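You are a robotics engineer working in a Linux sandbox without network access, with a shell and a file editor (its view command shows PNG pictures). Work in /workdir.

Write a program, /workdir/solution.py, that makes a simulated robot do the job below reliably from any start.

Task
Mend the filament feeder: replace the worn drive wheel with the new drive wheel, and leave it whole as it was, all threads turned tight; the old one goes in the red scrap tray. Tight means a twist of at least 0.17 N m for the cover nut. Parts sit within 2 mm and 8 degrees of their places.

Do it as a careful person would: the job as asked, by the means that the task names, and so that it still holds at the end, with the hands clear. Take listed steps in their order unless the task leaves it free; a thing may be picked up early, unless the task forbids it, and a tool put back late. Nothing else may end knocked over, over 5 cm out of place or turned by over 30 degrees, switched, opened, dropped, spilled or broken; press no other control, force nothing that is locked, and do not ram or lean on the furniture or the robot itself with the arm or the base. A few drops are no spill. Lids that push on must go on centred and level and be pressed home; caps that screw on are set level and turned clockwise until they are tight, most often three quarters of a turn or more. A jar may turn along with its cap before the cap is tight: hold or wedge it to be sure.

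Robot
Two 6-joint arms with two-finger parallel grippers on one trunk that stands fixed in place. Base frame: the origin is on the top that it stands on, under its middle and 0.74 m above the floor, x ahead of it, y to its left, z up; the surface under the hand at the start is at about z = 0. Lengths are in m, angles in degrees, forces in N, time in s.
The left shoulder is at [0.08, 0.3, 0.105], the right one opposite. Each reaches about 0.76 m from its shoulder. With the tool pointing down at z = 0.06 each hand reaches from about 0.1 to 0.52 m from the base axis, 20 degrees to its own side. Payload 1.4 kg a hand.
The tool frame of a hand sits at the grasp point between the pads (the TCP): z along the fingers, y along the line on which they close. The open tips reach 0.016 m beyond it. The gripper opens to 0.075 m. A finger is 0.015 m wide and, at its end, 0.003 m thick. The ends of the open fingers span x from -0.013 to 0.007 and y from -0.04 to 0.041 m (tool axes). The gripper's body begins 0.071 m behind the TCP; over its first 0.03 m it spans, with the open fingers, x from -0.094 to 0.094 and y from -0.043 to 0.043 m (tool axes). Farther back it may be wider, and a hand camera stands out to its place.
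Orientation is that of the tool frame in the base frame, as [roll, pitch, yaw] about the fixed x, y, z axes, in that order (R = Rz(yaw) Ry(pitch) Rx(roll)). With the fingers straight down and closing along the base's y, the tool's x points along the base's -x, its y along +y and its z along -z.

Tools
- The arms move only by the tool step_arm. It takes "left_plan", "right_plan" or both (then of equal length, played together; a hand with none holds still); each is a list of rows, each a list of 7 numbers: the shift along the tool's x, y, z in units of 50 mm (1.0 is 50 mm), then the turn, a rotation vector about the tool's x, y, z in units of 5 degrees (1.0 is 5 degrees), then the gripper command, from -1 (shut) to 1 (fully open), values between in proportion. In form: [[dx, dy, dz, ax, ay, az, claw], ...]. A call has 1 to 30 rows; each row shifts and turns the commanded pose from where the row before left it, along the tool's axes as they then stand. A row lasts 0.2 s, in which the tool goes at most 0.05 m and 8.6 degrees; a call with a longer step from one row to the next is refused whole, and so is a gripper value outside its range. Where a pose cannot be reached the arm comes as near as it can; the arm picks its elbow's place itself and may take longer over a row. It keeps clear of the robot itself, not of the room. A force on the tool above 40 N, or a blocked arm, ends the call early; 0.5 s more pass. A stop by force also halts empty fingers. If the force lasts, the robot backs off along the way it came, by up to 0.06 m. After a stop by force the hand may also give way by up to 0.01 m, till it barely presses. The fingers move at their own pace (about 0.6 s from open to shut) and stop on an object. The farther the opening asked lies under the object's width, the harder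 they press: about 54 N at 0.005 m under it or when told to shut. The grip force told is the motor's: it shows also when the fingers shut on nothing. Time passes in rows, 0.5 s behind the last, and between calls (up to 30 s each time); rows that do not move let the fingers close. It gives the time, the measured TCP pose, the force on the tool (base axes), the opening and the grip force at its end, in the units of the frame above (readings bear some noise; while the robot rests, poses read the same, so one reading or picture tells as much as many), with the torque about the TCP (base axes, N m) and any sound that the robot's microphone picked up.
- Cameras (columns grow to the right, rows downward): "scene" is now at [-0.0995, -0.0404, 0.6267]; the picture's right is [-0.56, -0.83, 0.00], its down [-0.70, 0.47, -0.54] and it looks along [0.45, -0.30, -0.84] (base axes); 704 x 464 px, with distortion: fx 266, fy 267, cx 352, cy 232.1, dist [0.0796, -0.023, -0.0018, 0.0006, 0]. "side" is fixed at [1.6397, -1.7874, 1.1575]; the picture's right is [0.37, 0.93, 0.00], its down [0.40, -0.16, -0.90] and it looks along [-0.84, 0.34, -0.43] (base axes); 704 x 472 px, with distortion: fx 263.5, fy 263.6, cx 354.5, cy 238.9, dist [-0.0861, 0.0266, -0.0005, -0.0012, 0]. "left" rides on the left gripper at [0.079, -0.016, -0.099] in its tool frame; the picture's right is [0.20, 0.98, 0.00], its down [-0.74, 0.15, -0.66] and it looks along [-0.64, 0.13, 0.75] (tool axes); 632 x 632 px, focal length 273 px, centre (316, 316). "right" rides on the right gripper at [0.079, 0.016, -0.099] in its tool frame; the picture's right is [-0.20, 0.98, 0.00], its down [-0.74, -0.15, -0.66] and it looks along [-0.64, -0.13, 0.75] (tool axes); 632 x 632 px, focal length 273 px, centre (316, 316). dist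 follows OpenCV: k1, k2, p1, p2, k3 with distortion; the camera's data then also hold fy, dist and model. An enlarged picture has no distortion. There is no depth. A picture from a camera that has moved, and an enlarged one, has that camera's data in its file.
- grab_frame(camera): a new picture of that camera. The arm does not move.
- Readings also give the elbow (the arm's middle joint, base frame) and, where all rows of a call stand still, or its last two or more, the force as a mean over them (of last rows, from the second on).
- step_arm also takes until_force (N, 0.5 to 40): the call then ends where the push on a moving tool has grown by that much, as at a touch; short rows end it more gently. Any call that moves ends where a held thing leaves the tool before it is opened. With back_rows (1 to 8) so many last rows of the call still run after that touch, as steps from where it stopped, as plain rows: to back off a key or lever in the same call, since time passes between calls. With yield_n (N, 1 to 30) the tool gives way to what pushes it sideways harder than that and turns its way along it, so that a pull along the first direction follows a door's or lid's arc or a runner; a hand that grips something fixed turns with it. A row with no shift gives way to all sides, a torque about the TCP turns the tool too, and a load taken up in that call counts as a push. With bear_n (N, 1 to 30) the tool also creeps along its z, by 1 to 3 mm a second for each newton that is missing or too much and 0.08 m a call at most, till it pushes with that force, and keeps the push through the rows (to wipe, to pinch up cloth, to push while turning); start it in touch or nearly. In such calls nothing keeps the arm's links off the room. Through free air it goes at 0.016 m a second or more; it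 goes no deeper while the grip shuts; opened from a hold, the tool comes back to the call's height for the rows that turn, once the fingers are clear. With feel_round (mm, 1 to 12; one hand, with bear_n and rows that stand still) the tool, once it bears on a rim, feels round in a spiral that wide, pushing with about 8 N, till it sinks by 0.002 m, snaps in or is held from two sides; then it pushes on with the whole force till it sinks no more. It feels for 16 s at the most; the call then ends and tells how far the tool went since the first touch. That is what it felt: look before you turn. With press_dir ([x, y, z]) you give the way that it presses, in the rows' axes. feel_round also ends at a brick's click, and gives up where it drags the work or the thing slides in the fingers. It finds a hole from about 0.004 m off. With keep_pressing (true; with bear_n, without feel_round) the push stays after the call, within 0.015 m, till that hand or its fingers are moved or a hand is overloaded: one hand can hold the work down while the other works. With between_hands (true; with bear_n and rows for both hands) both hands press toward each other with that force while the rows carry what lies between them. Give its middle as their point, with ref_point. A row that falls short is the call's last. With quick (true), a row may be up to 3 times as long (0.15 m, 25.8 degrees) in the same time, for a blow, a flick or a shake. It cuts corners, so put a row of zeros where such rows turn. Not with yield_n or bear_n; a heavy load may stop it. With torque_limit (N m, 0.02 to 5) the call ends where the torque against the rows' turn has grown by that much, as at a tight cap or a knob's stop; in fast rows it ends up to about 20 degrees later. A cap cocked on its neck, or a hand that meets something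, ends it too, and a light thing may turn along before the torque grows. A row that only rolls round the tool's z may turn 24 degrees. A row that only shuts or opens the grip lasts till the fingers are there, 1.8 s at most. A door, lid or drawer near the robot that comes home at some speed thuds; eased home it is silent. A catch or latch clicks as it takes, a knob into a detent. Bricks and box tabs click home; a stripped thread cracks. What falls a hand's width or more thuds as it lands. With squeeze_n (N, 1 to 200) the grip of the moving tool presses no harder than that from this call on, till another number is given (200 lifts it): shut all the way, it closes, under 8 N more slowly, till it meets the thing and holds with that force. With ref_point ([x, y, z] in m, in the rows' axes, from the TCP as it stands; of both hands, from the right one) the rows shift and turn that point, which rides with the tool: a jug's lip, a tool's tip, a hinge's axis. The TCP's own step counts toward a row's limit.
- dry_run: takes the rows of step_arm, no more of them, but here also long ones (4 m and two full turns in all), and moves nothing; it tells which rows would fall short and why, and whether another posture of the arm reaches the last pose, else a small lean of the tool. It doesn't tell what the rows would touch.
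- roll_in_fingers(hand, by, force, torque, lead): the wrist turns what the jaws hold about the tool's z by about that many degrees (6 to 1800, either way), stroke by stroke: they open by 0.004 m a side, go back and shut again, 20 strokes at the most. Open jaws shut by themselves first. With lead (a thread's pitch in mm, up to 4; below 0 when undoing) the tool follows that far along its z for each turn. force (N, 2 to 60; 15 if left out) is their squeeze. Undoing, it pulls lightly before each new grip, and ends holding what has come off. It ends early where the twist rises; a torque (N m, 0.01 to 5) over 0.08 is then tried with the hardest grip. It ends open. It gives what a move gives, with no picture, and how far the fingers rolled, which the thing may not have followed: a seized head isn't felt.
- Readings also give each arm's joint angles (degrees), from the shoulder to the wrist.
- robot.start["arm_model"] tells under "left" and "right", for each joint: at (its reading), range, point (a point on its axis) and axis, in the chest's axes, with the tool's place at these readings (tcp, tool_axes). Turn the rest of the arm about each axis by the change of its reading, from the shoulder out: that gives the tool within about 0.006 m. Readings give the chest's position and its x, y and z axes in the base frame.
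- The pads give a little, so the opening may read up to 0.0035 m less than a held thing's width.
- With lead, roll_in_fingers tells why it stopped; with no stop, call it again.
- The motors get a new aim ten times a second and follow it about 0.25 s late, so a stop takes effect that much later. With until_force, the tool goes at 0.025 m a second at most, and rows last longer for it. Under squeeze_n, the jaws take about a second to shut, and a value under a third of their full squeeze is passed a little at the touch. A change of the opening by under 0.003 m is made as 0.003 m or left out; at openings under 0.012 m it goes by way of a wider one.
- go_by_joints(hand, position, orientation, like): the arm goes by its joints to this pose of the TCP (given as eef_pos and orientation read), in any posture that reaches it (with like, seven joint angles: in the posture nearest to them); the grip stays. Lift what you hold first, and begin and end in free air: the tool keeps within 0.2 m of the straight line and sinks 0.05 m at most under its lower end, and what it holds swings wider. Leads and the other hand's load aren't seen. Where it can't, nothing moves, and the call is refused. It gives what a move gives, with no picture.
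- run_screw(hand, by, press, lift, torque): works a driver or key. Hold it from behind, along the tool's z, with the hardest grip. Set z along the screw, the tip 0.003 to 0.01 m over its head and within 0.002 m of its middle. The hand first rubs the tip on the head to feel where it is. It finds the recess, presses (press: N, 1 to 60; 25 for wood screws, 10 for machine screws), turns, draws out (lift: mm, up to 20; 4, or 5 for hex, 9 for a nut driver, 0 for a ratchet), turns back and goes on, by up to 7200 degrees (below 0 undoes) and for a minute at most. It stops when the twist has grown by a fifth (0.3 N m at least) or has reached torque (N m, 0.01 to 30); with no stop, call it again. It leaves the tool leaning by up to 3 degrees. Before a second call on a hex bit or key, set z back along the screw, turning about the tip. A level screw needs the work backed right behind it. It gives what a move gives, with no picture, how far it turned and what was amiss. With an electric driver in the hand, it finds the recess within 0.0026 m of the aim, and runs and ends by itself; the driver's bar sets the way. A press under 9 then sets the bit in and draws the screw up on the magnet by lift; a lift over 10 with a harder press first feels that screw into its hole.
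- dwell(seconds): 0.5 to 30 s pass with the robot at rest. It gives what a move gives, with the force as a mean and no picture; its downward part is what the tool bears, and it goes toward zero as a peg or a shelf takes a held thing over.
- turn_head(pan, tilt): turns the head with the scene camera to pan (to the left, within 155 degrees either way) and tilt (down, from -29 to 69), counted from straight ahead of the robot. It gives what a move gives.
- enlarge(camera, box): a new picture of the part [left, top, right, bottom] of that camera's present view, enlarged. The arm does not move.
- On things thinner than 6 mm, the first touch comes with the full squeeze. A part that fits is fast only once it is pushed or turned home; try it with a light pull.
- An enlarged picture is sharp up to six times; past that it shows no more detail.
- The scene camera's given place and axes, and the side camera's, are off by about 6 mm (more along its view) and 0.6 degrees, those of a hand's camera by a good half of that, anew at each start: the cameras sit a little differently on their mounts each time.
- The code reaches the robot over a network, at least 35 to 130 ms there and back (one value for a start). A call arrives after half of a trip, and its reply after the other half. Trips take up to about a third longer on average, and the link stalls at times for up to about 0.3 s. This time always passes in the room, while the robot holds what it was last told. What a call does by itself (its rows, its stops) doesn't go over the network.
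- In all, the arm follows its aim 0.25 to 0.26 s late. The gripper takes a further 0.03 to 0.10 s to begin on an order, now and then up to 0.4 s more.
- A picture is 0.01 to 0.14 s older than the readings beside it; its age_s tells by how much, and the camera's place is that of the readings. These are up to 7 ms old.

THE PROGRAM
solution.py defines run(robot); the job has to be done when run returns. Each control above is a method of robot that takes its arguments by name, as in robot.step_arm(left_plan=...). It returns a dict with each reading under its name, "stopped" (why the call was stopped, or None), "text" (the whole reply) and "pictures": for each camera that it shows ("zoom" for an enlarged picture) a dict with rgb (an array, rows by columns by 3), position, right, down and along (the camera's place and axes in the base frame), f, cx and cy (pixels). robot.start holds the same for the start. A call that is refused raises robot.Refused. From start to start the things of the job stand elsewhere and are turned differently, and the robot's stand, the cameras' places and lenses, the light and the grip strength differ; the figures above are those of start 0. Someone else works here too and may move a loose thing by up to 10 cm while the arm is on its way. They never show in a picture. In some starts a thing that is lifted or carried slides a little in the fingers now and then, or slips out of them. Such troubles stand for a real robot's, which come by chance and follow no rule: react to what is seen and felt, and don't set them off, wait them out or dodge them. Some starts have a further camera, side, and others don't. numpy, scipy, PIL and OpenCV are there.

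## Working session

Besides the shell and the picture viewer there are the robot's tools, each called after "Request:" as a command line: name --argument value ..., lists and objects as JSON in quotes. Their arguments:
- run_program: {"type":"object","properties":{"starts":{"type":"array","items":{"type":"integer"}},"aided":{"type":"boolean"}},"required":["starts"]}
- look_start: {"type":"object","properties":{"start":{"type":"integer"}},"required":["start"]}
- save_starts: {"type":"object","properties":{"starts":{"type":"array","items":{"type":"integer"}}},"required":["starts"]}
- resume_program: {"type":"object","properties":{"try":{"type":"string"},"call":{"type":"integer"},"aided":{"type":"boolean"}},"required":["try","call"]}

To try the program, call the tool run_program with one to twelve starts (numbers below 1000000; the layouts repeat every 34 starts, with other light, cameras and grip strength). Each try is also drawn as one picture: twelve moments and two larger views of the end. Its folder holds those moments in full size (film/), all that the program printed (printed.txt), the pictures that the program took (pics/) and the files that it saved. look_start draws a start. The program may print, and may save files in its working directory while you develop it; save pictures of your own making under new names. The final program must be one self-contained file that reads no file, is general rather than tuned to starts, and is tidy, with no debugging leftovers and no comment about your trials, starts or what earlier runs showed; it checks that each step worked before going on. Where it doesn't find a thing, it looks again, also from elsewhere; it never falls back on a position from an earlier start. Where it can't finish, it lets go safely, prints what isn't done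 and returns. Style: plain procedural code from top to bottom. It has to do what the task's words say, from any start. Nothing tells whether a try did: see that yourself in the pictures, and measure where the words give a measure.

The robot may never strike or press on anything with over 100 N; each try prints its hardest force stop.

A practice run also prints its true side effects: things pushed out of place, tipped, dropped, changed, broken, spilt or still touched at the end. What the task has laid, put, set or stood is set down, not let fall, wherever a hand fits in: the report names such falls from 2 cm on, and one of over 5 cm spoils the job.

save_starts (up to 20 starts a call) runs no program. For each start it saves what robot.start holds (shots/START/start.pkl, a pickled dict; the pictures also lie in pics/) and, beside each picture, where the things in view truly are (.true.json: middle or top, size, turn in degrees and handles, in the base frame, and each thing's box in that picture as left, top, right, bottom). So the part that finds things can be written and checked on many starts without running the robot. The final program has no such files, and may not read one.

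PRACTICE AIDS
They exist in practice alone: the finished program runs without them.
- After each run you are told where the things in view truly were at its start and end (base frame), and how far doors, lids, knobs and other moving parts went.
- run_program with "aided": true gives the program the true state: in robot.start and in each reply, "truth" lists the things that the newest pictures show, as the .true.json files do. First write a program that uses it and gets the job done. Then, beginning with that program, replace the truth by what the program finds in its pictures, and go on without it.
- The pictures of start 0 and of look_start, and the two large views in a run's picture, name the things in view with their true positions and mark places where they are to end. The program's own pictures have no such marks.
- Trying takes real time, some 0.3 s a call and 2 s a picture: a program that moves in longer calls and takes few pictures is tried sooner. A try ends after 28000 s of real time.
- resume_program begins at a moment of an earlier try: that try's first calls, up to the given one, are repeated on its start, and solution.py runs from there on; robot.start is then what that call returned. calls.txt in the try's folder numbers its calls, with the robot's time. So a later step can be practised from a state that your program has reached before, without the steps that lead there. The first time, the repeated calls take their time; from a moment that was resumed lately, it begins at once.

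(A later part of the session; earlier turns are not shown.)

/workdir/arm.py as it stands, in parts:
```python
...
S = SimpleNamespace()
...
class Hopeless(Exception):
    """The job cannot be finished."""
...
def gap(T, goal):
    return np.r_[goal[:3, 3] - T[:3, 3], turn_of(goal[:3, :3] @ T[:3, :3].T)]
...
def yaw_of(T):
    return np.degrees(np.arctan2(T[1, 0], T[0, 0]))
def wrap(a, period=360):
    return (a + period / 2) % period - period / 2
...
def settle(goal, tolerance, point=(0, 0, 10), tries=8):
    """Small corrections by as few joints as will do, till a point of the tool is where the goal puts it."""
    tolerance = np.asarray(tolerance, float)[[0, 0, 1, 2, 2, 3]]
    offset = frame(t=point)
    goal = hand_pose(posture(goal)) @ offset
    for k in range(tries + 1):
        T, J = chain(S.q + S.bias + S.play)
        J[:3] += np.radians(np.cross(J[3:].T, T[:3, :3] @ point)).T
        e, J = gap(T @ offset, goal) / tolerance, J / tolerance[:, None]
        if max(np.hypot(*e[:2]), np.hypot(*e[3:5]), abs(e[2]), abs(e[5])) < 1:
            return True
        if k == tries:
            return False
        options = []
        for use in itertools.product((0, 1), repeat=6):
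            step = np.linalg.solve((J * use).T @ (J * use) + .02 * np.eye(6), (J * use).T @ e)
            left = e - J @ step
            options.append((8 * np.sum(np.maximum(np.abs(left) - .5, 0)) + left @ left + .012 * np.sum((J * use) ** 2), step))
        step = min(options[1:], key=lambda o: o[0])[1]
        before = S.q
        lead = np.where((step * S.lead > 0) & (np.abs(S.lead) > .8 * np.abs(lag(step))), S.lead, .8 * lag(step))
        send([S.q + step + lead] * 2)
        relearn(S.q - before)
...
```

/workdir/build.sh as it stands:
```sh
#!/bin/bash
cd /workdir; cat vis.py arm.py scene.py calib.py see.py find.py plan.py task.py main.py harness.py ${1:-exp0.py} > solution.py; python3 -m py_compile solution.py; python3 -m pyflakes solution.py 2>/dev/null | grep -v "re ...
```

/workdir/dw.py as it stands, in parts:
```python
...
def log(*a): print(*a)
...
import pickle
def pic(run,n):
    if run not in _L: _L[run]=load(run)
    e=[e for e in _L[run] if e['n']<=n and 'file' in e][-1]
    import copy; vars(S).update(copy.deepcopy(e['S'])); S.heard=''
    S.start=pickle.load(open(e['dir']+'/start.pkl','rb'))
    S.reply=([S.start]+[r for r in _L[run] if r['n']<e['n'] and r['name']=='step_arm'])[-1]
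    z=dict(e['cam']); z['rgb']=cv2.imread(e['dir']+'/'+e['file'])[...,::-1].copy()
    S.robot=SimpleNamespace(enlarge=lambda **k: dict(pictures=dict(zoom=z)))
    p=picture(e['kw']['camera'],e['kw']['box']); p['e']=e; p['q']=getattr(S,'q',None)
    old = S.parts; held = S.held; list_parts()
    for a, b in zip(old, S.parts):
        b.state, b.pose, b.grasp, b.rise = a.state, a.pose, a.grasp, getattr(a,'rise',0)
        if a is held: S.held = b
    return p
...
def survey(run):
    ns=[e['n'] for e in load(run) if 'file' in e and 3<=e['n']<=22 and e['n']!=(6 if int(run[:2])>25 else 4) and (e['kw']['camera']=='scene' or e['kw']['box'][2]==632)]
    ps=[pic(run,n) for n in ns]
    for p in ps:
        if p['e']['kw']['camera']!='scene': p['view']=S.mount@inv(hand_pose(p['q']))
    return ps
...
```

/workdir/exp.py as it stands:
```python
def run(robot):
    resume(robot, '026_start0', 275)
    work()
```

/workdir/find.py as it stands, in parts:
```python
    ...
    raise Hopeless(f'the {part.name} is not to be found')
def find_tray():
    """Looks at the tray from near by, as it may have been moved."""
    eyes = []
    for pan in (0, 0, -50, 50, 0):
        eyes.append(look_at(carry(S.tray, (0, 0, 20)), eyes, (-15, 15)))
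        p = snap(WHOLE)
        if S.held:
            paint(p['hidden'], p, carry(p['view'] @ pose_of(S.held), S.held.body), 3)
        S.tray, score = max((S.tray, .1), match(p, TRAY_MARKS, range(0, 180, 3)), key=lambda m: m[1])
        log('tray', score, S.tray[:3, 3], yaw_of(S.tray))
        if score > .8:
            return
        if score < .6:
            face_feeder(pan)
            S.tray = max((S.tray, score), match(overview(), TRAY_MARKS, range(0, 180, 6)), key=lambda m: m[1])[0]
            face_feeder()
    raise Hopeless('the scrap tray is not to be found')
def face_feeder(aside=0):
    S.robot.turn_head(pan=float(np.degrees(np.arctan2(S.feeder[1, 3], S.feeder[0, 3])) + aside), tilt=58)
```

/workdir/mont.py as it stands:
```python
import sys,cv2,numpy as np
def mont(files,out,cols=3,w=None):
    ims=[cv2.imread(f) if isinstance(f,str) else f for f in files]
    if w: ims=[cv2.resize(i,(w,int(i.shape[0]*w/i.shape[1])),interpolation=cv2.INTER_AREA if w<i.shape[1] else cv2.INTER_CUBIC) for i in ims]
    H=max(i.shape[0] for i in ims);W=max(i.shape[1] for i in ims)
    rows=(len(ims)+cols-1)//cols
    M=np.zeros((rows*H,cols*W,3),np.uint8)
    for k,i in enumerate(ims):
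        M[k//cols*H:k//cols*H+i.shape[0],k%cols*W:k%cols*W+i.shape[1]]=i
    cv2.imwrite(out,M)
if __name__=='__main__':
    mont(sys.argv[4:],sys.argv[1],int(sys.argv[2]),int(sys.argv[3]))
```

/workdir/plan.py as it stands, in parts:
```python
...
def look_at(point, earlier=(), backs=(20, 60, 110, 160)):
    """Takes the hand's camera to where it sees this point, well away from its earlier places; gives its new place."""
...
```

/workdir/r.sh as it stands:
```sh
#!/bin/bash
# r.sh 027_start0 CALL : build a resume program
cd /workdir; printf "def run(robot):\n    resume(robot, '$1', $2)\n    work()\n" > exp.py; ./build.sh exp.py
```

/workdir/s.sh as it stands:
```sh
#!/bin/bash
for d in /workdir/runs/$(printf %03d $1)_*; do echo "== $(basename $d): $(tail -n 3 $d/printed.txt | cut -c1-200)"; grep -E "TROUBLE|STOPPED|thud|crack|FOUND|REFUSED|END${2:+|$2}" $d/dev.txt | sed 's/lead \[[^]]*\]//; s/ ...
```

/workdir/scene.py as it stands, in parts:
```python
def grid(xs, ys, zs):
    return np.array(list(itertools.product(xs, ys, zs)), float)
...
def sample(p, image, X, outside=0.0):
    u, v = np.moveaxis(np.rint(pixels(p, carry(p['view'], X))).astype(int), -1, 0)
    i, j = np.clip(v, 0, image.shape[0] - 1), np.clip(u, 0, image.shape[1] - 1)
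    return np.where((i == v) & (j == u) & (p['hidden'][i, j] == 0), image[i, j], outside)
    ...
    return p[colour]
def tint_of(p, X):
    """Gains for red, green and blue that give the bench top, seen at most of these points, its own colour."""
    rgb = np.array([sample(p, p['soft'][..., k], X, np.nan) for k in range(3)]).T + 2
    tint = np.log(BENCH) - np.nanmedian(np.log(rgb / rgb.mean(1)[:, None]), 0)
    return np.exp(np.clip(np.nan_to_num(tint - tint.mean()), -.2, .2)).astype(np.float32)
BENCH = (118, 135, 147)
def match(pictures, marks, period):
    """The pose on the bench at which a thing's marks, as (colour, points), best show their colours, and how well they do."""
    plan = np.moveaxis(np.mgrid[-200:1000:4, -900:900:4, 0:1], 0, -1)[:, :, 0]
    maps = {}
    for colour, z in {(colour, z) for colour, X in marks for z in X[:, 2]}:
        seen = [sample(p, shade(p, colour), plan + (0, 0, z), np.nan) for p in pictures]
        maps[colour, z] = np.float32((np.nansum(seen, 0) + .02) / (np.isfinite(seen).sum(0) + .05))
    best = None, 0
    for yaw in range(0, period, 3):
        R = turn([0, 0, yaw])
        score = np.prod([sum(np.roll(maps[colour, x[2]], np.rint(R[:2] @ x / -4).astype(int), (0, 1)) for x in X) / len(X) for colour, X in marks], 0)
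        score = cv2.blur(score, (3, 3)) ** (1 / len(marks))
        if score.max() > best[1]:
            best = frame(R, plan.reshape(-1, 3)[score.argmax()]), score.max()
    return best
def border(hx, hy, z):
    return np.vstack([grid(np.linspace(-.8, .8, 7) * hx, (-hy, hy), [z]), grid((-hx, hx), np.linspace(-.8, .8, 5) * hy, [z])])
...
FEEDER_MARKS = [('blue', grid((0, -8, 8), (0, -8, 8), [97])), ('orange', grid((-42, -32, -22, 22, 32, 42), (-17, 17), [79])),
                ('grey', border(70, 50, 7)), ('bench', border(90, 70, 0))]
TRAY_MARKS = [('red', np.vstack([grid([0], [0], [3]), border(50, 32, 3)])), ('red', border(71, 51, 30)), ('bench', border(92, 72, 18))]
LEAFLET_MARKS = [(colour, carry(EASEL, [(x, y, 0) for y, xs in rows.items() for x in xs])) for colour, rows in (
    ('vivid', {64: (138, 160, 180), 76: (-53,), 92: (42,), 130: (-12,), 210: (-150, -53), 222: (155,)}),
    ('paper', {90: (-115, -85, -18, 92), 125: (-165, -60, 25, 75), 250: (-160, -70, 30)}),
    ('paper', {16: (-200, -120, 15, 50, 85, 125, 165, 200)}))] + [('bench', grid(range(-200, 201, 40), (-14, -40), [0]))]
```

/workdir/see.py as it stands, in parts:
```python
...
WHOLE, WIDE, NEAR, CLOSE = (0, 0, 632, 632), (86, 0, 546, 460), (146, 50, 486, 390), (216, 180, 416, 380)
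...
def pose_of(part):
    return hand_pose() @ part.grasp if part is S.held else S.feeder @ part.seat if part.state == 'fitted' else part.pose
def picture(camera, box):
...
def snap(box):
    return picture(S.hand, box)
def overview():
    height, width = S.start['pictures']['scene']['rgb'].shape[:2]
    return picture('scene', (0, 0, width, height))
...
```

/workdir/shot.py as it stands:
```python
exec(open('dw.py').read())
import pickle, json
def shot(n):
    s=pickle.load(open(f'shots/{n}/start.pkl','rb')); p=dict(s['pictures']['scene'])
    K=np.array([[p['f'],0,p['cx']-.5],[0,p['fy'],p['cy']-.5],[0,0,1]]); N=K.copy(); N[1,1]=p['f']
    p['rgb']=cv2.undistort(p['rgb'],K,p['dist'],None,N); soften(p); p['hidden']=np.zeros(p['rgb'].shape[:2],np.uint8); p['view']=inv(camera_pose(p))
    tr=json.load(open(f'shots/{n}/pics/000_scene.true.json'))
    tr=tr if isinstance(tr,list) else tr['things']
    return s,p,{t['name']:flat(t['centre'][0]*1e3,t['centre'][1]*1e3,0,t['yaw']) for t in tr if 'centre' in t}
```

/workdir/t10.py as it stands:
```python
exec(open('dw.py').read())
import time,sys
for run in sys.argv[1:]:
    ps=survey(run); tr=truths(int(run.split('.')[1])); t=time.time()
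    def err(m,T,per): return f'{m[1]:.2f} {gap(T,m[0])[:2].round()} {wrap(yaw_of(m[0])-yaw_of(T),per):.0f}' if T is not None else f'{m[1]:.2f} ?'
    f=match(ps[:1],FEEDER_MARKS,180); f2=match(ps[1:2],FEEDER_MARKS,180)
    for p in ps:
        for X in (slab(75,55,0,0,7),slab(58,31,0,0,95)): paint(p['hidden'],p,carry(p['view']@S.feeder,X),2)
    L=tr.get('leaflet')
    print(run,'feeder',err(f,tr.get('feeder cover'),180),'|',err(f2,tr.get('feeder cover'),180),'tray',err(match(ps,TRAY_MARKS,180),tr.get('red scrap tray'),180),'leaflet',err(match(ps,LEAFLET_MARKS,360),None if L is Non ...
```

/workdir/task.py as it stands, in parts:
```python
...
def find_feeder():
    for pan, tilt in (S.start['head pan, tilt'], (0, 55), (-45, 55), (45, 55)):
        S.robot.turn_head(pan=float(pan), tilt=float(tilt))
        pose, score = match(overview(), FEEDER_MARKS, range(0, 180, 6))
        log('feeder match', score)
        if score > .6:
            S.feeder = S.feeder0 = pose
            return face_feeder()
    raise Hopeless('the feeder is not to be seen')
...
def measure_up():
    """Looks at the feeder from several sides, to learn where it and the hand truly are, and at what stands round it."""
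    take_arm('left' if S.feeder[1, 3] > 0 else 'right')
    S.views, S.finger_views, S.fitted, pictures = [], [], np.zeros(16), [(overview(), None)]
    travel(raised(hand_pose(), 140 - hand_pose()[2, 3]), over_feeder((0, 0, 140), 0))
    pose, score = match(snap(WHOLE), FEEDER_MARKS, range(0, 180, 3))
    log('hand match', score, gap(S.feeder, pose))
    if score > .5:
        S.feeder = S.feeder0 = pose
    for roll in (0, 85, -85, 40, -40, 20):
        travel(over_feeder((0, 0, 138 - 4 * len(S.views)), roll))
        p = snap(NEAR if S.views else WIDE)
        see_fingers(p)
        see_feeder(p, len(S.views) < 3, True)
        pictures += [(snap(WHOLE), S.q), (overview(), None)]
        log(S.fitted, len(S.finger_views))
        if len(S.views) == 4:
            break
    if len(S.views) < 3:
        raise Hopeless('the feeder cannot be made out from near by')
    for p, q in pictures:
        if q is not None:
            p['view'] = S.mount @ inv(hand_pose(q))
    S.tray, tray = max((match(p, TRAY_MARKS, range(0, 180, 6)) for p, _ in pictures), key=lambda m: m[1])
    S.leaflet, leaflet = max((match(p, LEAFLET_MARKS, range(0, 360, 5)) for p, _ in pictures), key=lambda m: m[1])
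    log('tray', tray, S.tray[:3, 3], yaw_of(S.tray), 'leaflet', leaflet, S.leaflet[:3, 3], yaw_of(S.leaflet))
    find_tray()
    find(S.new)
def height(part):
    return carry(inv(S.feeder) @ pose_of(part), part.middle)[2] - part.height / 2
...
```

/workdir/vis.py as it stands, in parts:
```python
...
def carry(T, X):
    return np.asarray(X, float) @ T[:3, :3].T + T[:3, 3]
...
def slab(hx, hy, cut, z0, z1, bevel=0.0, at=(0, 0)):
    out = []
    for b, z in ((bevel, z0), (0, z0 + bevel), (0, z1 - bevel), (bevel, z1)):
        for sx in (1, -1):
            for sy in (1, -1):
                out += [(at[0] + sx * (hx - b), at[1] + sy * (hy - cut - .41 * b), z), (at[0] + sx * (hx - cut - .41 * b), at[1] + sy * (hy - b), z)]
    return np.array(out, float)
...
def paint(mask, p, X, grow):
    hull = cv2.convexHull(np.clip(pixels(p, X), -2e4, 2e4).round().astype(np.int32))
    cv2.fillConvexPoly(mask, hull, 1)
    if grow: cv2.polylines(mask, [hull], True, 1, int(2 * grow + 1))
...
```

View /workdir/v/a.png

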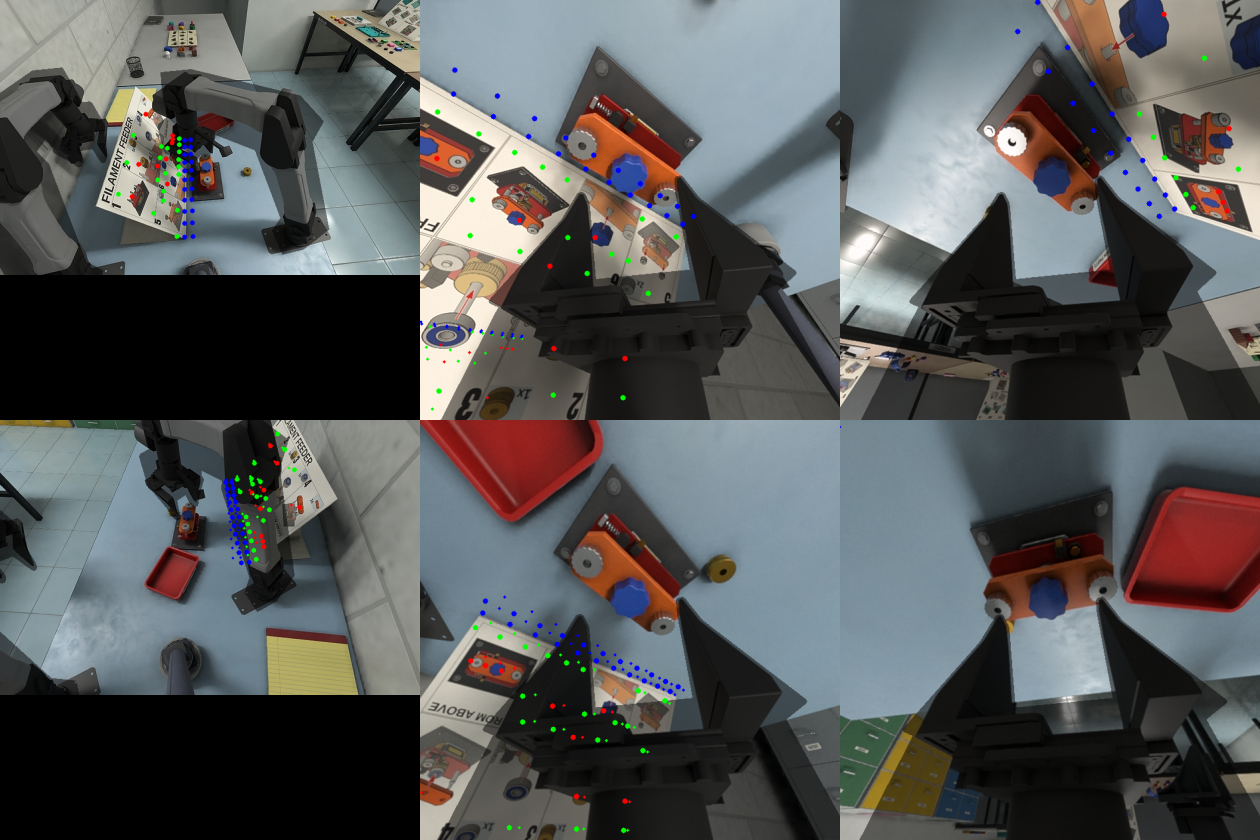

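```bash
cd /workdir && cat > t11.py <<'E'
exec(open('shot.py').read())
X=grid(range(100, 400, 10), range(-250, 250, 10), [0])
out=[]
for n in range(34):
    s,p,tr=shot(n)
    rgb=np.array([sample(p,p['soft'][...,k],X,np.nan) for k in range(3)]).T+2; rgb=rgb[np.isfinite(rgb[:,0])]
    bl=np.log(rgb[:,2]/rgb[:,0]); top=np.percentile(bl,85)
    sel=np.abs(bl-top)<.1
    out.append(f"{n}: {np.percentile(bl,(10,50,70,85,95))} sel {sel.mean():.2f} {np.median(bl[sel]):.2f} g {np.median(np.log(rgb[sel,1]**2/rgb[sel,0]/rgb[sel,2]))/2:.2f}")
for a,b in zip(out[::2],out[1::2]): print(a,'  |  ',b)
E
python3 t11.py 2>/dev/null
```

```text
0: [-0.09  0.1   0.11  0.11  0.12] sel 0.88 0.11 g 0.04   |   1: [0.16 0.19 0.2  0.2  0.2 ] sel 0.94 0.19 g 0.03
2: [-0.31  0.01  0.22  0.23  0.24] sel 0.45 0.22 g 0.05   |   3: [-1.17  0.37  0.38  0.39  0.4 ] sel 0.70 0.38 g 0.03
4: [-0.05  0.17  0.17  0.18  0.18] sel 0.88 0.17 g 0.02   |   5: [-1.1   0.16  0.18  0.21  0.24] sel 0.76 0.17 g 0.01
6: [-0.05  0.24  0.25  0.26  0.27] sel 0.79 0.25 g 0.03   |   7: [-1.36  0.29  0.3   0.31  0.31] sel 0.70 0.30 g 0.05
8: [0.01 0.27 0.28 0.28 0.29] sel 0.85 0.27 g 0.05   |   9: [-0.18  0.21  0.21  0.22  0.23] sel 0.69 0.21 g 0.04
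10: [-1.34  0.29  0.3   0.3   0.31] sel 0.68 0.29 g 0.05   |   11: [0.06 0.29 0.29 0.3  0.3 ] sel 0.89 0.29 g 0.03
12: [-0.38  0.01  0.29  0.3   0.31] sel 0.41 0.29 g 0.04   |   13: [-1.51  0.16  0.17  0.17  0.18] sel 0.72 0.16 g 0.05
14: [-1.35  0.28  0.29  0.3   0.3 ] sel 0.68 0.29 g 0.04   |   15: [-1.22  0.33  0.34  0.35  0.35] sel 0.72 0.34 g 0.04
16: [0.01 0.26 0.27 0.28 0.28] sel 0.87 0.27 g 0.05   |   17: [-0.08  0.22  0.23  0.23  0.24] sel 0.80 0.22 g 0.06
18: [0.11 0.25 0.26 0.27 0.27] sel 0.89 0.26 g 0.05   |   19: [-0.13  0.19  0.2   0.2   0.21] sel 0.83 0.19 g 0.07
20: [-0.21  0.12  0.16  0.17  0.18] sel 0.54 0.16 g 0.04   |   21: [-1.43  0.21  0.22  0.23  0.23] sel 0.71 0.22 g 0.04
22: [-0.05  0.34  0.35  0.36  0.37] sel 0.64 0.35 g 0.06   |   23: [-1.35  0.2   0.21  0.22  0.23] sel 0.67 0.21 g 0.06
24: [-1.03  0.15  0.18  0.2   0.22] sel 0.78 0.16 g 0.01   |   25: [-1.31  0.32  0.34  0.34  0.35] sel 0.65 0.33 g 0.05
26: [-1.45  0.22  0.22  0.23  0.24] sel 0.70 0.22 g 0.06   |   27: [-0.12  0.23  0.23  0.24  0.25] sel 0.83 0.23 g 0.03
28: [0.12 0.36 0.37 0.38 0.39] sel 0.88 0.37 g 0.03   |   29: [0.05 0.27 0.27 0.28 0.29] sel 0.87 0.27 g 0.07
30: [-0.02  0.22  0.23  0.23  0.24] sel 0.83 0.22 g 0.05   |   31: [-0.4   0.2   0.27  0.28  0.29] sel 0.50 0.28 g 0.03
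32: [-0.08  0.18  0.19  0.19  0.2 ] sel 0.87 0.18 g 0.04   |   33: [-1.41  0.18  0.19  0.2   0.21] sel 0.63 0.19 g 0.04
```

```bash
cd /workdir && python3 - <<'E'
s=open('scene.py').read()
a=s.index("def tint_of("); b=s.index("def match(")
s=s[:a]+'''BENCH = (118, 135, 147)
def tint_of(p, X):
    """Gains for red, green and blue that give the bench top, the bluest large thing among these points, its own colour."""
    rgb = np.array([sample(p, p['soft'][..., k], X, np.nan) for k in range(3)]).T + 2
    rgb = np.vstack([rgb[np.isfinite(rgb[:, 0])], BENCH])
    blue = np.log(rgb[:, 2] / rgb[:, 0])
    rgb = rgb[np.abs(blue - np.sort(blue)[len(blue) * 5 // 6]) < .1]
    tint = np.log(BENCH) - np.median(np.log(rgb / rgb.mean(1)[:, None]), 0)
    return np.exp(np.clip(tint - tint.mean(), -.2, .2)).astype(np.float32)
'''+s[b:]
open('scene.py','w').write(s)
s=open('task.py').read()
s=s.replace("match(overview(), FEEDER_MARKS, range(0, 180, 6))","match([overview()], FEEDER_MARKS, 180)").replace("match(snap(WHOLE), FEEDER_MARKS, range(0, 180, 3))","match([snap(WHOLE)], FEEDER_MARKS, 180)")
a=s.index("    S.tray, tray = max("); b=s.index("    log('tray', tray")
s=s[:a]+'''        for X in (slab(75, 55, 0, 0, 7), slab(58, 31, 0, 0, 95)):
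            paint(p['hidden'], p, carry(p['view'] @ S.feeder, X), 2)
    S.tray, tray = match([p for p, _ in pictures], TRAY_MARKS, 180)
    S.leaflet, leaflet = match([p for p, _ in pictures], LEAFLET_MARKS, 360)
'''+s[b:]
s=s.replace('''yaw_of(S.leaflet))
''','''yaw_of(S.leaflet))
    if leaflet < .58:
        S.leaflet = None
''')
open('task.py','w').write(s)
s=open('find.py').read()
a=s.index("def find_tray("); b=s.index("def face_feeder(")
s=s[:a]+'''def find_tray():
    """Looks at the tray from above, as it may have been moved."""
    for pan in (0, 0, -50, 50, 0):
        look_at(carry(S.tray, (0, 0, 20)), backs=(-15, 15))
        p = snap(WHOLE)
        if S.held:
            paint(p['hidden'], p, carry(p['view'] @ pose_of(S.held), S.held.body), 3)
        before, (S.tray, score) = S.tray, match([p], TRAY_MARKS, 180)
        log('tray', score, S.tray[:3, 3], yaw_of(S.tray))
        if score > .7 and np.linalg.norm(gap(before, S.tray)[:2]) < 30:
            return
        if score < .7:
            face_feeder(pan)
            S.tray = max((S.tray, score), match([overview()], TRAY_MARKS, 180), key=lambda m: m[1])[0]
            face_feeder()
    raise Hopeless('the scrap tray is not to be found')
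'''+s[b:]
open('find.py','w').write(s)
E
python3 t10.py 25.0 25.1 25.2 25.4 25.8 25.25 28.39 28.40 28.41; cat > t11.py <<'E'
exec(open('shot.py').read())
X=grid(range(100, 400, 10), range(-250, 250, 10), [0])
for n in range(34):
    s,p,tr=shot(n); p['soft']*=tint_of(p,X)
    m=match([p],FEEDER_MARKS,180); T=tr.get('feeder cover')
    print(f'{n}: {m[1]:.2f}', '?' if T is None else f'{np.hypot(*gap(T,m[0])[:2]):.0f}mm {wrap(yaw_of(m[0])-yaw_of(T),180):.0f}', end=' | ')
E
python3 t11.py
```

```text
25.0 feeder 0.75 [10. -4.] -5 | 0.75 [-2.  8.] 4 tray 0.79 [ 10. -10.] -2 leaflet 0.87 [-15.  14.] -2 2
25.1 feeder 0.79 [ -1. -11.] -6 | 0.81 [7. 1.] -3 tray 0.83 [  1. -13.] -10 leaflet 0.86 [-5. -2.] -2 1
25.2 feeder 0.80 [-7. -2.] 1 | 0.76 [  5. -14.] 1 tray 0.77 [-11.  -5.] 0 leaflet 0.58 [169. 887.] -176 1
25.4 feeder 0.75 [11. -9.] -1 | 0.76 [-1. -5.] -1 tray 0.87 [ 14. -14.] 1 leaflet 0.89 [-13. -14.] -1 1
25.8 feeder 0.75 [ 0. -6.] 3 | 0.77 [  0. -10.] -9 tray 0.85 [  4. -12.] 6 leaflet 0.90 [-10.  -2.] -2 1
25.25 feeder 0.73 [8. 2.] -2 | 0.61 [-12. -10.] -2 tray 0.86 [-12. -10.] -2 leaflet 0.73 [-17.  -3.] 1 1
28.39 feeder 0.77 [12. -9.] -1 | 0.76 [ 8. -1.] 2 tray 0.96 [ 6. -1.] 0 leaflet 0.67 [21.  2.] -4 1
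28.40 feeder 0.80 [-1. -5.] 0 | 0.76 [ 7. -1.] 3 tray 0.83 [2. 0.] -1 leaflet 0.90 [-5. -5.] -2 1
28.41 feeder 0.74 [-12.  -1.] 3 | 0.77 [-8. 11.] 3 tray 0.97 [-7. -1.] 1 leaflet 0.88 [-17.  10.] -2 1
0: 0.77 8mm 4 | 1: 0.83 7mm 0 | 2: 0.86 15mm 1 | 3: 0.78 15mm -2 | 4: 0.77 5mm -1 | 5: 0.74 10mm -1 | 6: 0.81 5mm 0 | 7: 0.77 11mm 3 | 8: 0.77 7mm -9 | 9: 0.82 5mm -2 | 10: 0.80 7mm -1 | 11: 0.82 5mm 2 | 12: 0.80 19mm 0 | 13: 0.74 10mm 2 | 14: 0.76 14mm 2 | 15: 0.77 12mm 1 | 16: 0.77 3mm 3 | 17: 0.81 10mm 0 | 18: 0.78 9mm 3 | 19: 0.83 4mm 2 | 20: 0.83 10mm -2 | 21: 0.77 6mm 0 | 22: 0.84 11mm -2 | 23: 0.79 9mm -2 | 24: 0.78 11mm -2 | 25: 0.77 21mm 4 | 26: 0.82 4mm -1 | 27: 0.75 5mm -7 | 28: 0.77 6mm 0 | 29: 0.77 14mm -3 | 30: 0.80 6mm -3 | 31: 0.86 7mm -2 | 32: 0.82 5mm 2 | 33: 0.81 10mm 1 | 
```

```bash
cd /workdir && python3 - <<'E'
s=open('dw.py').read()
s=s.replace("def pic(run,n):","def pic(run,n,tint=None):").replace("    p=picture(e['kw']","    if tint is not None: S.tint=tint\n    p=picture(e['kw']").replace("ps=[pic(run,n) for n in ns]","tint={}; ps=[pic(run,n,tint) for n in ns]")
open('dw.py','w').write(s)
s=open('scene.py').read()
s=s.replace("('bench', border(90, 70, 0))]","('bench', border(83, 63, 0))]")
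open('scene.py','w').write(s)
E
python3 t10.py 25.0 25.1 25.2 25.4 25.8 25.25 28.39 28.40 28.41; python3 t11.py
```

```text
25.0 feeder 0.73 [10. -4.] -2 | 0.73 [-2. 12.] 4 tray 0.79 [ 10. -10.] -2 leaflet 0.87 [-15.  14.] -2 2
25.1 feeder 0.76 [ -1. -11.] -3 | 0.81 [7. 1.] -3 tray 0.83 [  1. -13.] -10 leaflet 0.86 [-5. -2.] -2 1
25.2 feeder 0.80 [-7. -2.] 1 | 0.83 [  5. -14.] 1 tray 0.77 [-11.  -5.] 0 leaflet 0.83 [  5. -13.] 1 1
25.4 feeder 0.72 [11. -9.] -1 | 0.76 [-1. -5.] -1 tray 0.87 [ 14. -14.] 1 leaflet 0.89 [-13. -14.] -1 1
25.8 feeder 0.72 [ 0. -6.] 0 | 0.75 [  0. -10.] -9 tray 0.86 [  4. -12.] 6 leaflet 0.90 [-10.  -2.] -2 1
25.25 feeder 0.73 [8. 2.] -2 | 0.62 [-12. -10.] -2 tray 0.86 [-12. -10.] -2 leaflet 0.73 [-17.  -3.] 1 1
28.39 feeder 0.79 [12. -9.] -1 | 0.74 [8. 3.] -1 tray 0.96 [ 6. -1.] 0 leaflet 0.67 [21.  2.] -4 1
28.40 feeder 0.78 [ 3. -9.] 0 | 0.72 [3. 3.] 0 tray 0.83 [2. 0.] -1 leaflet 0.90 [-5. -5.] -2 1
28.41 feeder 0.71 [-12.  -1.] 0 | 0.73 [-12.  11.] 3 tray 0.97 [-7. -1.] 1 leaflet 0.88 [-17.  10.] -2 1
0: 0.74 8mm 4 | 1: 0.82 7mm -3 | 2: 0.87 15mm 1 | 3: 0.78 15mm -2 | 4: 0.77 5mm 2 | 5: 0.75 10mm -1 | 6: 0.80 5mm 0 | 7: 0.74 11mm 3 | 8: 0.76 7mm -9 | 9: 0.81 5mm -2 | 10: 0.79 7mm -1 | 11: 0.81 5mm 2 | 12: 0.82 19mm 0 | 13: 0.72 10mm 2 | 14: 0.74 14mm 2 | 15: 0.77 12mm 1 | 16: 0.76 6mm 3 | 17: 0.80 10mm 0 | 18: 0.77 9mm 3 | 19: 0.82 4mm -1 | 20: 0.82 12mm 1 | 21: 0.76 10mm -3 | 22: 0.83 11mm -2 | 23: 0.78 9mm -2 | 24: 0.78 11mm -2 | 25: 0.76 18mm 1 | 26: 0.81 4mm -1 | 27: 0.73 5mm -7 | 28: 0.76 6mm 0 | 29: 0.74 9mm -3 | 30: 0.80 6mm -3 | 31: 0.86 7mm -2 | 32: 0.81 5mm -1 | 33: 0.81 10mm 1 | 
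```

```bash
cd /workdir && sed -i 's/        if k == tries:/        if k == tries or np.linalg.norm(S.force) > 18:/' arm.py && grep CHECKPOINT runs/028_start38/dev.txt | tail -1; ./r.sh 028_start38 $(grep CHECKPOINT runs/028_start38/dev.txt | tail -1 | grep -o '[0-9]*' | head -1)
```

```text
[274] CHECKPOINT next
```

Request:
resume_program --try "028_start38" --call 274

```text
start 38: the program ran to its end; ended at 1417 s after 399 calls; force stops 0; side effects: none; picture: runs/029_start38/film.png
truly, at the start (base frame, m): new drive wheel middle [0.399, -0.126, 0.009], turned 8.0 degrees; feeder cover middle [0.377, -0.199, 0.074], turned -35.0 degrees; cover nut middle [0.339, -0.173, 0.085], turned -35.0 degrees; cover nut middle [0.414, -0.226, 0.085], turned -35.0 degrees; feed knob middle [0.377, -0.199, 0.089], turned -35.0 degrees; worn drive wheel middle [0.377, -0.199, 0.051], turned -35.0 degrees; red scrap tray top [0.486, -0.306, 0.003], turned -37.0 degrees; red scrap tray middle [0.486, -0.306, 0.015], turned -37.0 degrees; masking tape middle [0.166, 0.407, 0.013], turned -35.0 degrees; leaflet middle [0.552, 0.067, 0.133], turned -29.0 degrees
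truly, at the end (base frame, m): feeder cover middle [0.376, -0.199, 0.074], turned -35.0 degrees; cover nut middle [0.339, -0.173, 0.085], turned -41.0 degrees; cover nut middle [0.414, -0.226, 0.085], turned -179.0 degrees; feed knob middle [0.377, -0.199, 0.089], turned -36.0 degrees; worn drive wheel middle [0.484, -0.309, 0.013], turned 24.0 degrees; red scrap tray top [0.486, -0.306, 0.003], turned -37.0 degrees; masking tape middle [0.166, 0.407, 0.013], turned -35.0 degrees; leaflet middle [0.552, 0.067, 0.133], turned -29.0 degrees; red scrap tray middle [0.486, -0.306, 0.015], turned -37.0 degrees
The feeder is mended and the worn wheel is in the scrap tray.
```

```bash
cd /workdir && ./s.sh 29 "tray|level|twists|heard|pressed|\] wheel"
```

```text
== 029_start38: The feeder is mended and the worn wheel is in the scrap tray.
[289] tray 0.86 [496. -312. 0.] 144.0
[326] level new wheel 0.93 52.18 BELIEF [0. -0. 51.] tilt 0
[336] wheel 48.19 tip [-1.33 0.42 64.45] lean [-0.01 0.16] yaw 27.0 w 29.1 F [1. 0.3 0.2] M [0.03 0. 0.04] j6 24
[340] level new wheel 0.92 42.62 BELIEF [0. 0. 51.] tilt 0
[369] level bearing 0.97 59.98 BELIEF [0. 0. 64.5] tilt 0
[395] level cover 1.0 69.64 BELIEF [0. 0. 74.5] tilt 0
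[507] twists [0. 0.34 0.34 0.22 0.31 0.4 ] BELIEF [-46.29 -0.34 85.4 ] tilt 1
[511] level cover nut 1.0 78.94 BELIEF [-46. -0. 85.] tilt 0
[629] twists [0. 0.38 0.43] BELIEF [46.4 -0.13 85.3 ] tilt 0
[633] level cover nut 0.96 78.41 BELIEF [46. 0. 85.] tilt 0
[663] TEXT step_arm ['heard: snap']
[668] level feed knob 0.78 81.3 BELIEF [-0. 0. 89.] tilt 0
[673] END 1416.7 0
```

```bash
cd /workdir && ./build.sh && rm -rf runs/00* runs/01[0-3]*
```

```text
(no output)
```

Request:
run_program --starts '[39,40,41,42,43,44,45,46,47,59]'

```text
start 39: the program ran to its end; ended at 683 s after 366 calls; force stops 2, the hardest at 51 N; side effects: feeder cover is still touched; picture: runs/030_start39/film.png
truly, at the start (base frame, m): new drive wheel middle [0.48, -0.178, 0.009], turned -28.0 degrees; feeder cover middle [0.368, -0.195, 0.074], turned 148.0 degrees; cover nut middle [0.407, -0.219, 0.085], turned 148.0 degrees; cover nut middle [0.329, -0.171, 0.085], turned 148.0 degrees; feed knob middle [0.368, -0.195, 0.089], turned 148.0 degrees; worn drive wheel middle [0.368, -0.195, 0.051], turned 148.0 degrees; red scrap tray top [0.238, -0.079, 0.003], turned -51.0 degrees; leaflet middle [0.313, -0.495, 0.133], turned 157.0 degrees; red scrap tray middle [0.238, -0.079, 0.015], turned -51.0 degrees
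truly, at the end (base frame, m): new drive wheel middle [0.48, -0.178, 0.009], turned -28.0 degrees; feeder cover middle [0.368, -0.195, 0.076], turned 148.0 degrees; cover nut middle [0.403, -0.341, 0.006], turned 137.0 degrees; cover nut middle [0.232, -0.253, 0.012], turned 146.0 degrees; feed knob middle [0.33, -0.298, 0.008], turned 104.0 degrees; worn drive wheel middle [0.368, -0.195, 0.051], turned 148.0 degrees; red scrap tray top [0.238, -0.079, 0.003], turned -51.0 degrees; red scrap tray middle [0.238, -0.079, 0.015], turned -51.0 degrees; leaflet middle [0.313, -0.495, 0.133], turned 157.0 degrees
Stopped, as row 9 steps farther than a row can; nothing moved. Not done: remove the cover nut, remove the cover, remove the bearing, remove the worn wheel, refit the new wheel, refit the bearing, refit the cover, refit the cover nut, refit the cover nut, refit the feed knob, scrap the worn wheel
While drawing back: row 9 steps farther than a row can; nothing moved.
While drawing back: row 9 steps farther than a row can; nothing moved.
While drawing back: row 9 steps farther than a row can; nothing moved.

start 40: the program ran to its end; ended at 1500 s after 684 calls; force stops 0; side effects: none; picture: runs/030_start40/film.png
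truly, at the start (base frame, m): new drive wheel middle [0.414, -0.46, 0.009], turned 122.0 degrees; feeder cover middle [0.313, -0.211, 0.074], turned -48.0 degrees; cover nut middle [0.282, -0.177, 0.085], turned -48.0 degrees; cover nut middle [0.344, -0.245, 0.085], turned -48.0 degrees; feed knob middle [0.313, -0.211, 0.089], turned -48.0 degrees; red scrap tray top [0.502, -0.304, 0.003], turned -53.0 degrees; red scrap tray middle [0.502, -0.304, 0.015], turned -53.0 degrees; masking tape middle [0.245, 0.426, 0.013], turned -48.0 degrees; leaflet middle [0.483, -0.005, 0.133], turned -49.0 degrees
truly, at the end (base frame, m): feeder cover middle [0.312, -0.211, 0.074], turned -48.0 degrees; cover nut middle [0.282, -0.177, 0.085], turned 2.0 degrees; cover nut middle [0.344, -0.245, 0.085], turned -122.0 degrees; feed knob middle [0.313, -0.211, 0.089], turned -48.0 degrees; worn drive wheel middle [0.499, -0.308, 0.013], turned 25.0 degrees; red scrap tray top [0.502, -0.304, 0.003], turned -53.0 degrees; masking tape middle [0.245, 0.426, 0.013], turned -48.0 degrees; red scrap tray middle [0.502, -0.304, 0.015], turned -53.0 degrees; leaflet middle [0.483, -0.005, 0.133], turned -49.0 degrees
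The feeder is mended and the worn wheel is in the scrap tray.

start 41: the program ran to its end; ended at 1458 s after 675 calls; force stops 0; side effects: none; picture: runs/030_start41/film.png
truly, at the start (base frame, m): new drive wheel middle [0.171, 0.21, 0.009], turned -132.0 degrees; feeder cover middle [0.296, 0.201, 0.074], turned -120.0 degrees; cover nut middle [0.319, 0.241, 0.085], turned -120.0 degrees; cover nut middle [0.273, 0.161, 0.085], turned -120.0 degrees; feed knob middle [0.296, 0.201, 0.089], turned -120.0 degrees; red scrap tray top [0.187, -0.015, 0.003], turned 53.0 degrees; notepad middle [0.362, -0.381, 0.004], turned -32.0 degrees; leaflet middle [0.565, 0.078, 0.133], turned -133.0 degrees; red scrap tray middle [0.187, -0.015, 0.015], turned 53.0 degrees; pen pot middle [0.223, -0.671, 0.049], turned -120.0 degrees
truly, at the end (base frame, m): feeder cover middle [0.296, 0.2, 0.074], turned -120.0 degrees; cover nut middle [0.319, 0.241, 0.085], turned 155.0 degrees; cover nut middle [0.273, 0.161, 0.085], turned -179.0 degrees; feed knob middle [0.296, 0.201, 0.089], turned -120.0 degrees; worn drive wheel middle [0.188, -0.013, 0.013], turned 132.0 degrees; red scrap tray top [0.187, -0.015, 0.003], turned 53.0 degrees; notepad middle [0.362, -0.381, 0.004], turned -32.0 degrees; red scrap tray middle [0.187, -0.015, 0.015], turned 53.0 degrees; leaflet middle [0.565, 0.078, 0.133], turned -133.0 degrees; pen pot middle [0.223, -0.671, 0.049], turned -120.0 degrees
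The feeder is mended and the worn wheel is in the scrap tray.

start 42: the program ran to its end; ended at 1408 s after 668 calls; force stops 0; side effects: none; picture: runs/030_start42/film.png
truly, at the start (base frame, m): new drive wheel middle [0.178, -0.183, 0.009], turned 110.0 degrees; feeder cover middle [0.296, -0.142, 0.074], turned -81.0 degrees; cover nut middle [0.289, -0.097, 0.085], turned -81.0 degrees; cover nut middle [0.303, -0.188, 0.085], turned -81.0 degrees; feed knob middle [0.296, -0.142, 0.089], turned -81.0 degrees; worn drive wheel middle [0.296, -0.142, 0.051], turned -81.0 degrees; red scrap tray top [0.364, -0.352, 0.003], turned -87.0 degrees; red scrap tray middle [0.364, -0.352, 0.015], turned -87.0 degrees; masking tape middle [0.588, 0.429, 0.013], turned -81.0 degrees; leaflet middle [0.592, -0.117, 0.133], turned -79.0 degrees; notepad middle [0.713, -0.554, 0.004], turned 7.0 degrees
truly, at the end (base frame, m): new drive wheel middle [0.296, -0.142, 0.051], turned 102.0 degrees; feeder cover middle [0.296, -0.143, 0.074], turned -82.0 degrees; cover nut middle [0.289, -0.097, 0.085], turned -58.0 degrees; cover nut middle [0.303, -0.188, 0.085], turned -35.0 degrees; feed knob middle [0.296, -0.142, 0.089], turned -81.0 degrees; worn drive wheel middle [0.364, -0.353, 0.013], turned 174.0 degrees; red scrap tray top [0.364, -0.352, 0.003], turned -87.0 degrees; red scrap tray middle [0.364, -0.352, 0.015], turned -87.0 degrees; masking tape middle [0.588, 0.429, 0.013], turned -81.0 degrees
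The feeder is mended and the worn wheel is in the scrap tray.

start 43: the program ran to its end; ended at 1436 s after 649 calls; force stops 0; side effects: none; picture: runs/030_start43/film.png
truly, at the start (base frame, m): new drive wheel middle [0.291, -0.315, 0.009], turned 41.0 degrees; feeder cover middle [0.301, -0.184, 0.074], turned -43.0 degrees; cover nut middle [0.268, -0.152, 0.085], turned -43.0 degrees; cover nut middle [0.335, -0.215, 0.085], turned -43.0 degrees; feed knob middle [0.301, -0.184, 0.089], turned -43.0 degrees; red scrap tray top [0.449, -0.418, 0.003], turned -138.0 degrees; red scrap tray middle [0.449, -0.418, 0.015], turned -138.0 degrees; leaflet middle [0.482, 0.014, 0.133], turned -30.0 degrees; masking tape middle [0.181, 0.446, 0.013], turned -43.0 degrees
truly, at the end (base frame, m): feeder cover middle [0.301, -0.184, 0.074], turned -43.0 degrees; cover nut middle [0.268, -0.152, 0.085], turned -92.0 degrees; cover nut middle [0.335, -0.215, 0.085], turned 27.0 degrees; feed knob middle [0.301, -0.184, 0.089], turned -44.0 degrees; worn drive wheel middle [0.451, -0.419, 0.013], turned -38.0 degrees; red scrap tray top [0.449, -0.418, 0.003], turned -138.0 degrees; leaflet middle [0.482, 0.014, 0.133], turned -30.0 degrees; red scrap tray middle [0.449, -0.418, 0.015], turned -138.0 degrees; masking tape middle [0.181, 0.446, 0.013], turned -43.0 degrees
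The feeder is mended and the worn wheel is in the scrap tray.

start 44: the program ran to its end; ended at 1411 s after 698 calls; force stops 0; side effects: none; picture: runs/030_start44/film.png
truly, at the start (base frame, m): new drive wheel middle [0.108, 0.088, 0.009], turned -159.0 degrees; feeder cover middle [0.298, 0.211, 0.074], turned -128.0 degrees; cover nut middle [0.326, 0.247, 0.085], turned -128.0 degrees; cover nut middle [0.27, 0.174, 0.085], turned -128.0 degrees; feed knob middle [0.298, 0.211, 0.089], turned -128.0 degrees; red scrap tray top [0.232, -0.018, 0.003], turned -124.0 degrees; notepad middle [0.288, -0.375, 0.004], turned -40.0 degrees; red scrap tray middle [0.232, -0.018, 0.015], turned -124.0 degrees; leaflet middle [0.546, 0.03, 0.133], turned -141.0 degrees
truly, at the end (base frame, m): feeder cover middle [0.297, 0.21, 0.074], turned -128.0 degrees; cover nut middle [0.11, 0.213, 0.006], turned -122.0 degrees; cover nut middle [0.27, 0.174, 0.085], turned -54.0 degrees; feed knob middle [0.364, 0.101, 0.008], turned -83.0 degrees; worn drive wheel middle [0.231, -0.018, 0.013], turned 120.0 degrees; red scrap tray top [0.232, -0.018, 0.003], turned -124.0 degrees; notepad middle [0.288, -0.375, 0.004], turned -40.0 degrees; red scrap tray middle [0.232, -0.018, 0.015], turned -124.0 degrees; leaflet middle [0.546, 0.03, 0.133], turned -141.0 degrees
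Stopped, as row 1 steps farther than a row can; nothing moved. Not done: refit the cover nut, refit the feed knob, scrap the worn wheel
While drawing back: row 1 steps farther than a row can; nothing moved.
While drawing back: row 1 steps farther than a row can; nothing moved.
While drawing back: row 1 steps farther than a row can; nothing moved.

start 45: the program ran to its end; ended at 1454 s after 708 calls; force stops 0; side effects: none; picture: runs/030_start45/film.png
truly, at the start (base frame, m): new drive wheel middle [0.308, -0.352, 0.009], turned -110.0 degrees; feeder cover middle [0.337, -0.183, 0.074], turned -38.0 degrees; cover nut middle [0.3, -0.155, 0.085], turned -38.0 degrees; cover nut middle [0.373, -0.211, 0.085], turned -38.0 degrees; feed knob middle [0.337, -0.183, 0.089], turned -38.0 degrees; worn drive wheel middle [0.337, -0.183, 0.051], turned -38.0 degrees; red scrap tray top [0.525, -0.263, 0.003], turned -62.0 degrees; red scrap tray middle [0.525, -0.263, 0.015], turned -62.0 degrees; masking tape middle [0.153, 0.431, 0.013], turned -38.0 degrees; leaflet middle [0.588, 0.032, 0.133], turned -40.0 degrees
truly, at the end (base frame, m): feeder cover middle [0.337, -0.183, 0.074], turned -38.0 degrees; cover nut middle [0.3, -0.155, 0.085], turned -125.0 degrees; cover nut middle [0.373, -0.211, 0.085], turned -147.0 degrees; feed knob middle [0.337, -0.183, 0.089], turned -37.0 degrees; worn drive wheel middle [0.527, -0.263, 0.013], turned 17.0 degrees; red scrap tray top [0.525, -0.263, 0.003], turned -62.0 degrees; masking tape middle [0.153, 0.431, 0.013], turned -38.0 degrees; red scrap tray middle [0.525, -0.263, 0.015], turned -62.0 degrees; leaflet middle [0.588, 0.032, 0.133], turned -40.0 degrees
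The feeder is mended and the worn wheel is in the scrap tray.

start 46: the program ran to its end; ended at 1454 s after 659 calls; force stops 0; side effects: none; picture: runs/030_start46/film.png
truly, at the start (base frame, m): new drive wheel middle [0.167, -0.193, 0.009], turned -29.0 degrees; feeder cover middle [0.278, -0.126, 0.074], turned -36.0 degrees; cover nut middle [0.241, -0.098, 0.085], turned -36.0 degrees; cover nut middle [0.316, -0.153, 0.085], turned -36.0 degrees; feed knob middle [0.278, -0.126, 0.089], turned -36.0 degrees; red scrap tray top [0.371, -0.311, 0.003], turned 176.0 degrees; red scrap tray middle [0.371, -0.311, 0.015], turned 176.0 degrees; leaflet middle [0.348, 0.029, 0.133], turned -27.0 degrees
truly, at the end (base frame, m): feeder cover middle [0.279, -0.125, 0.074], turned -36.0 degrees; cover nut middle [0.241, -0.098, 0.085], turned -13.0 degrees; cover nut middle [0.316, -0.153, 0.085], turned -131.0 degrees; feed knob middle [0.278, -0.126, 0.089], turned -36.0 degrees; worn drive wheel middle [0.37, -0.311, 0.013], turned -4.0 degrees; red scrap tray top [0.371, -0.311, 0.003], turned 176.0 degrees; leaflet middle [0.348, 0.029, 0.133], turned -27.0 degrees; red scrap tray middle [0.371, -0.311, 0.015], turned 176.0 degrees; masking tape middle [0.08, 0.484, 0.013], turned -36.0 degrees
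The feeder is mended and the worn wheel is in the scrap tray.

start 47: the program ran to its end; ended at 1460 s after 687 calls; force stops 0; side effects: none; picture: runs/030_start47/film.png
truly, at the start (base frame, m): new drive wheel middle [0.204, 0.205, 0.009], turned 60.0 degrees; feeder cover middle [0.33, 0.242, 0.074], turned -122.0 degrees; cover nut middle [0.354, 0.281, 0.085], turned -122.0 degrees; cover nut middle [0.305, 0.203, 0.085], turned -122.0 degrees; feed knob middle [0.33, 0.242, 0.089], turned -122.0 degrees; red scrap tray top [0.304, 0.065, 0.003], turned -107.0 degrees; notepad middle [0.377, -0.342, 0.004], turned -34.0 degrees; red scrap tray middle [0.304, 0.065, 0.015], turned -107.0 degrees; leaflet middle [0.555, 0.067, 0.133], turned -121.0 degrees; pen pot middle [0.229, -0.626, 0.049], turned -122.0 degrees
truly, at the end (base frame, m): feeder cover middle [0.33, 0.242, 0.074], turned -122.0 degrees; cover nut middle [0.354, 0.281, 0.085], turned 133.0 degrees; cover nut middle [0.305, 0.203, 0.085], turned 167.0 degrees; feed knob middle [0.33, 0.242, 0.089], turned 58.0 degrees; worn drive wheel middle [0.303, 0.066, 0.013], turned 155.0 degrees; red scrap tray top [0.304, 0.065, 0.003], turned -107.0 degrees; notepad middle [0.377, -0.342, 0.004], turned -34.0 degrees; pen pot middle [0.229, -0.626, 0.049], turned -122.0 degrees; red scrap tray middle [0.304, 0.065, 0.015], turned -107.0 degrees; leaflet middle [0.555, 0.067, 0.133], turned -121.0 degrees
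The feeder is mended and the worn wheel is in the scrap tray.

start 59: the program crashed; ended at 0 s after 0 calls; force stops 0; side effects: none; picture: runs/030_start59/film.png
truly, at the start (base frame, m): feeder cover middle [0.168, 0.206, 0.074], turned -100.0 degrees; notepad middle [0.432, -0.317, 0.004], turned -12.0 degrees; leaflet middle [0.492, 0.27, 0.133], turned -109.0 degrees; red scrap tray middle [0.208, 0.034, 0.015], turned -76.0 degrees; pen pot middle [0.402, -0.637, 0.049], turned -100.0 degrees
truly, at the end (base frame, m): feeder cover middle [0.168, 0.206, 0.074], turned -100.0 degrees; notepad middle [0.432, -0.317, 0.004], turned -12.0 degrees; leaflet middle [0.492, 0.27, 0.133], turned -109.0 degrees; red scrap tray middle [0.208, 0.034, 0.015], turned -76.0 degrees; pen pot middle [0.402, -0.637, 0.049], turned -100.0 degrees
Traceback (most recent call last):
  File "solution.py", line 1284, in run
    real_run(Spy(robot))
    ~~~~~~~~^^^^^^^^^^^^
  File "solution.py", line 1211, in run
    find_feeder()
    ~~~~~~~~~~~^^
  File "solution.py", line 834, in find_feeder
    for pan, tilt in (S.start['head pan, tilt'], (0, 55), (-45, 55), (45, 55)):
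                      ~~~~~~~^^^^^^^^^^^^^^^^^^
KeyError: 'head pan, tilt'
```

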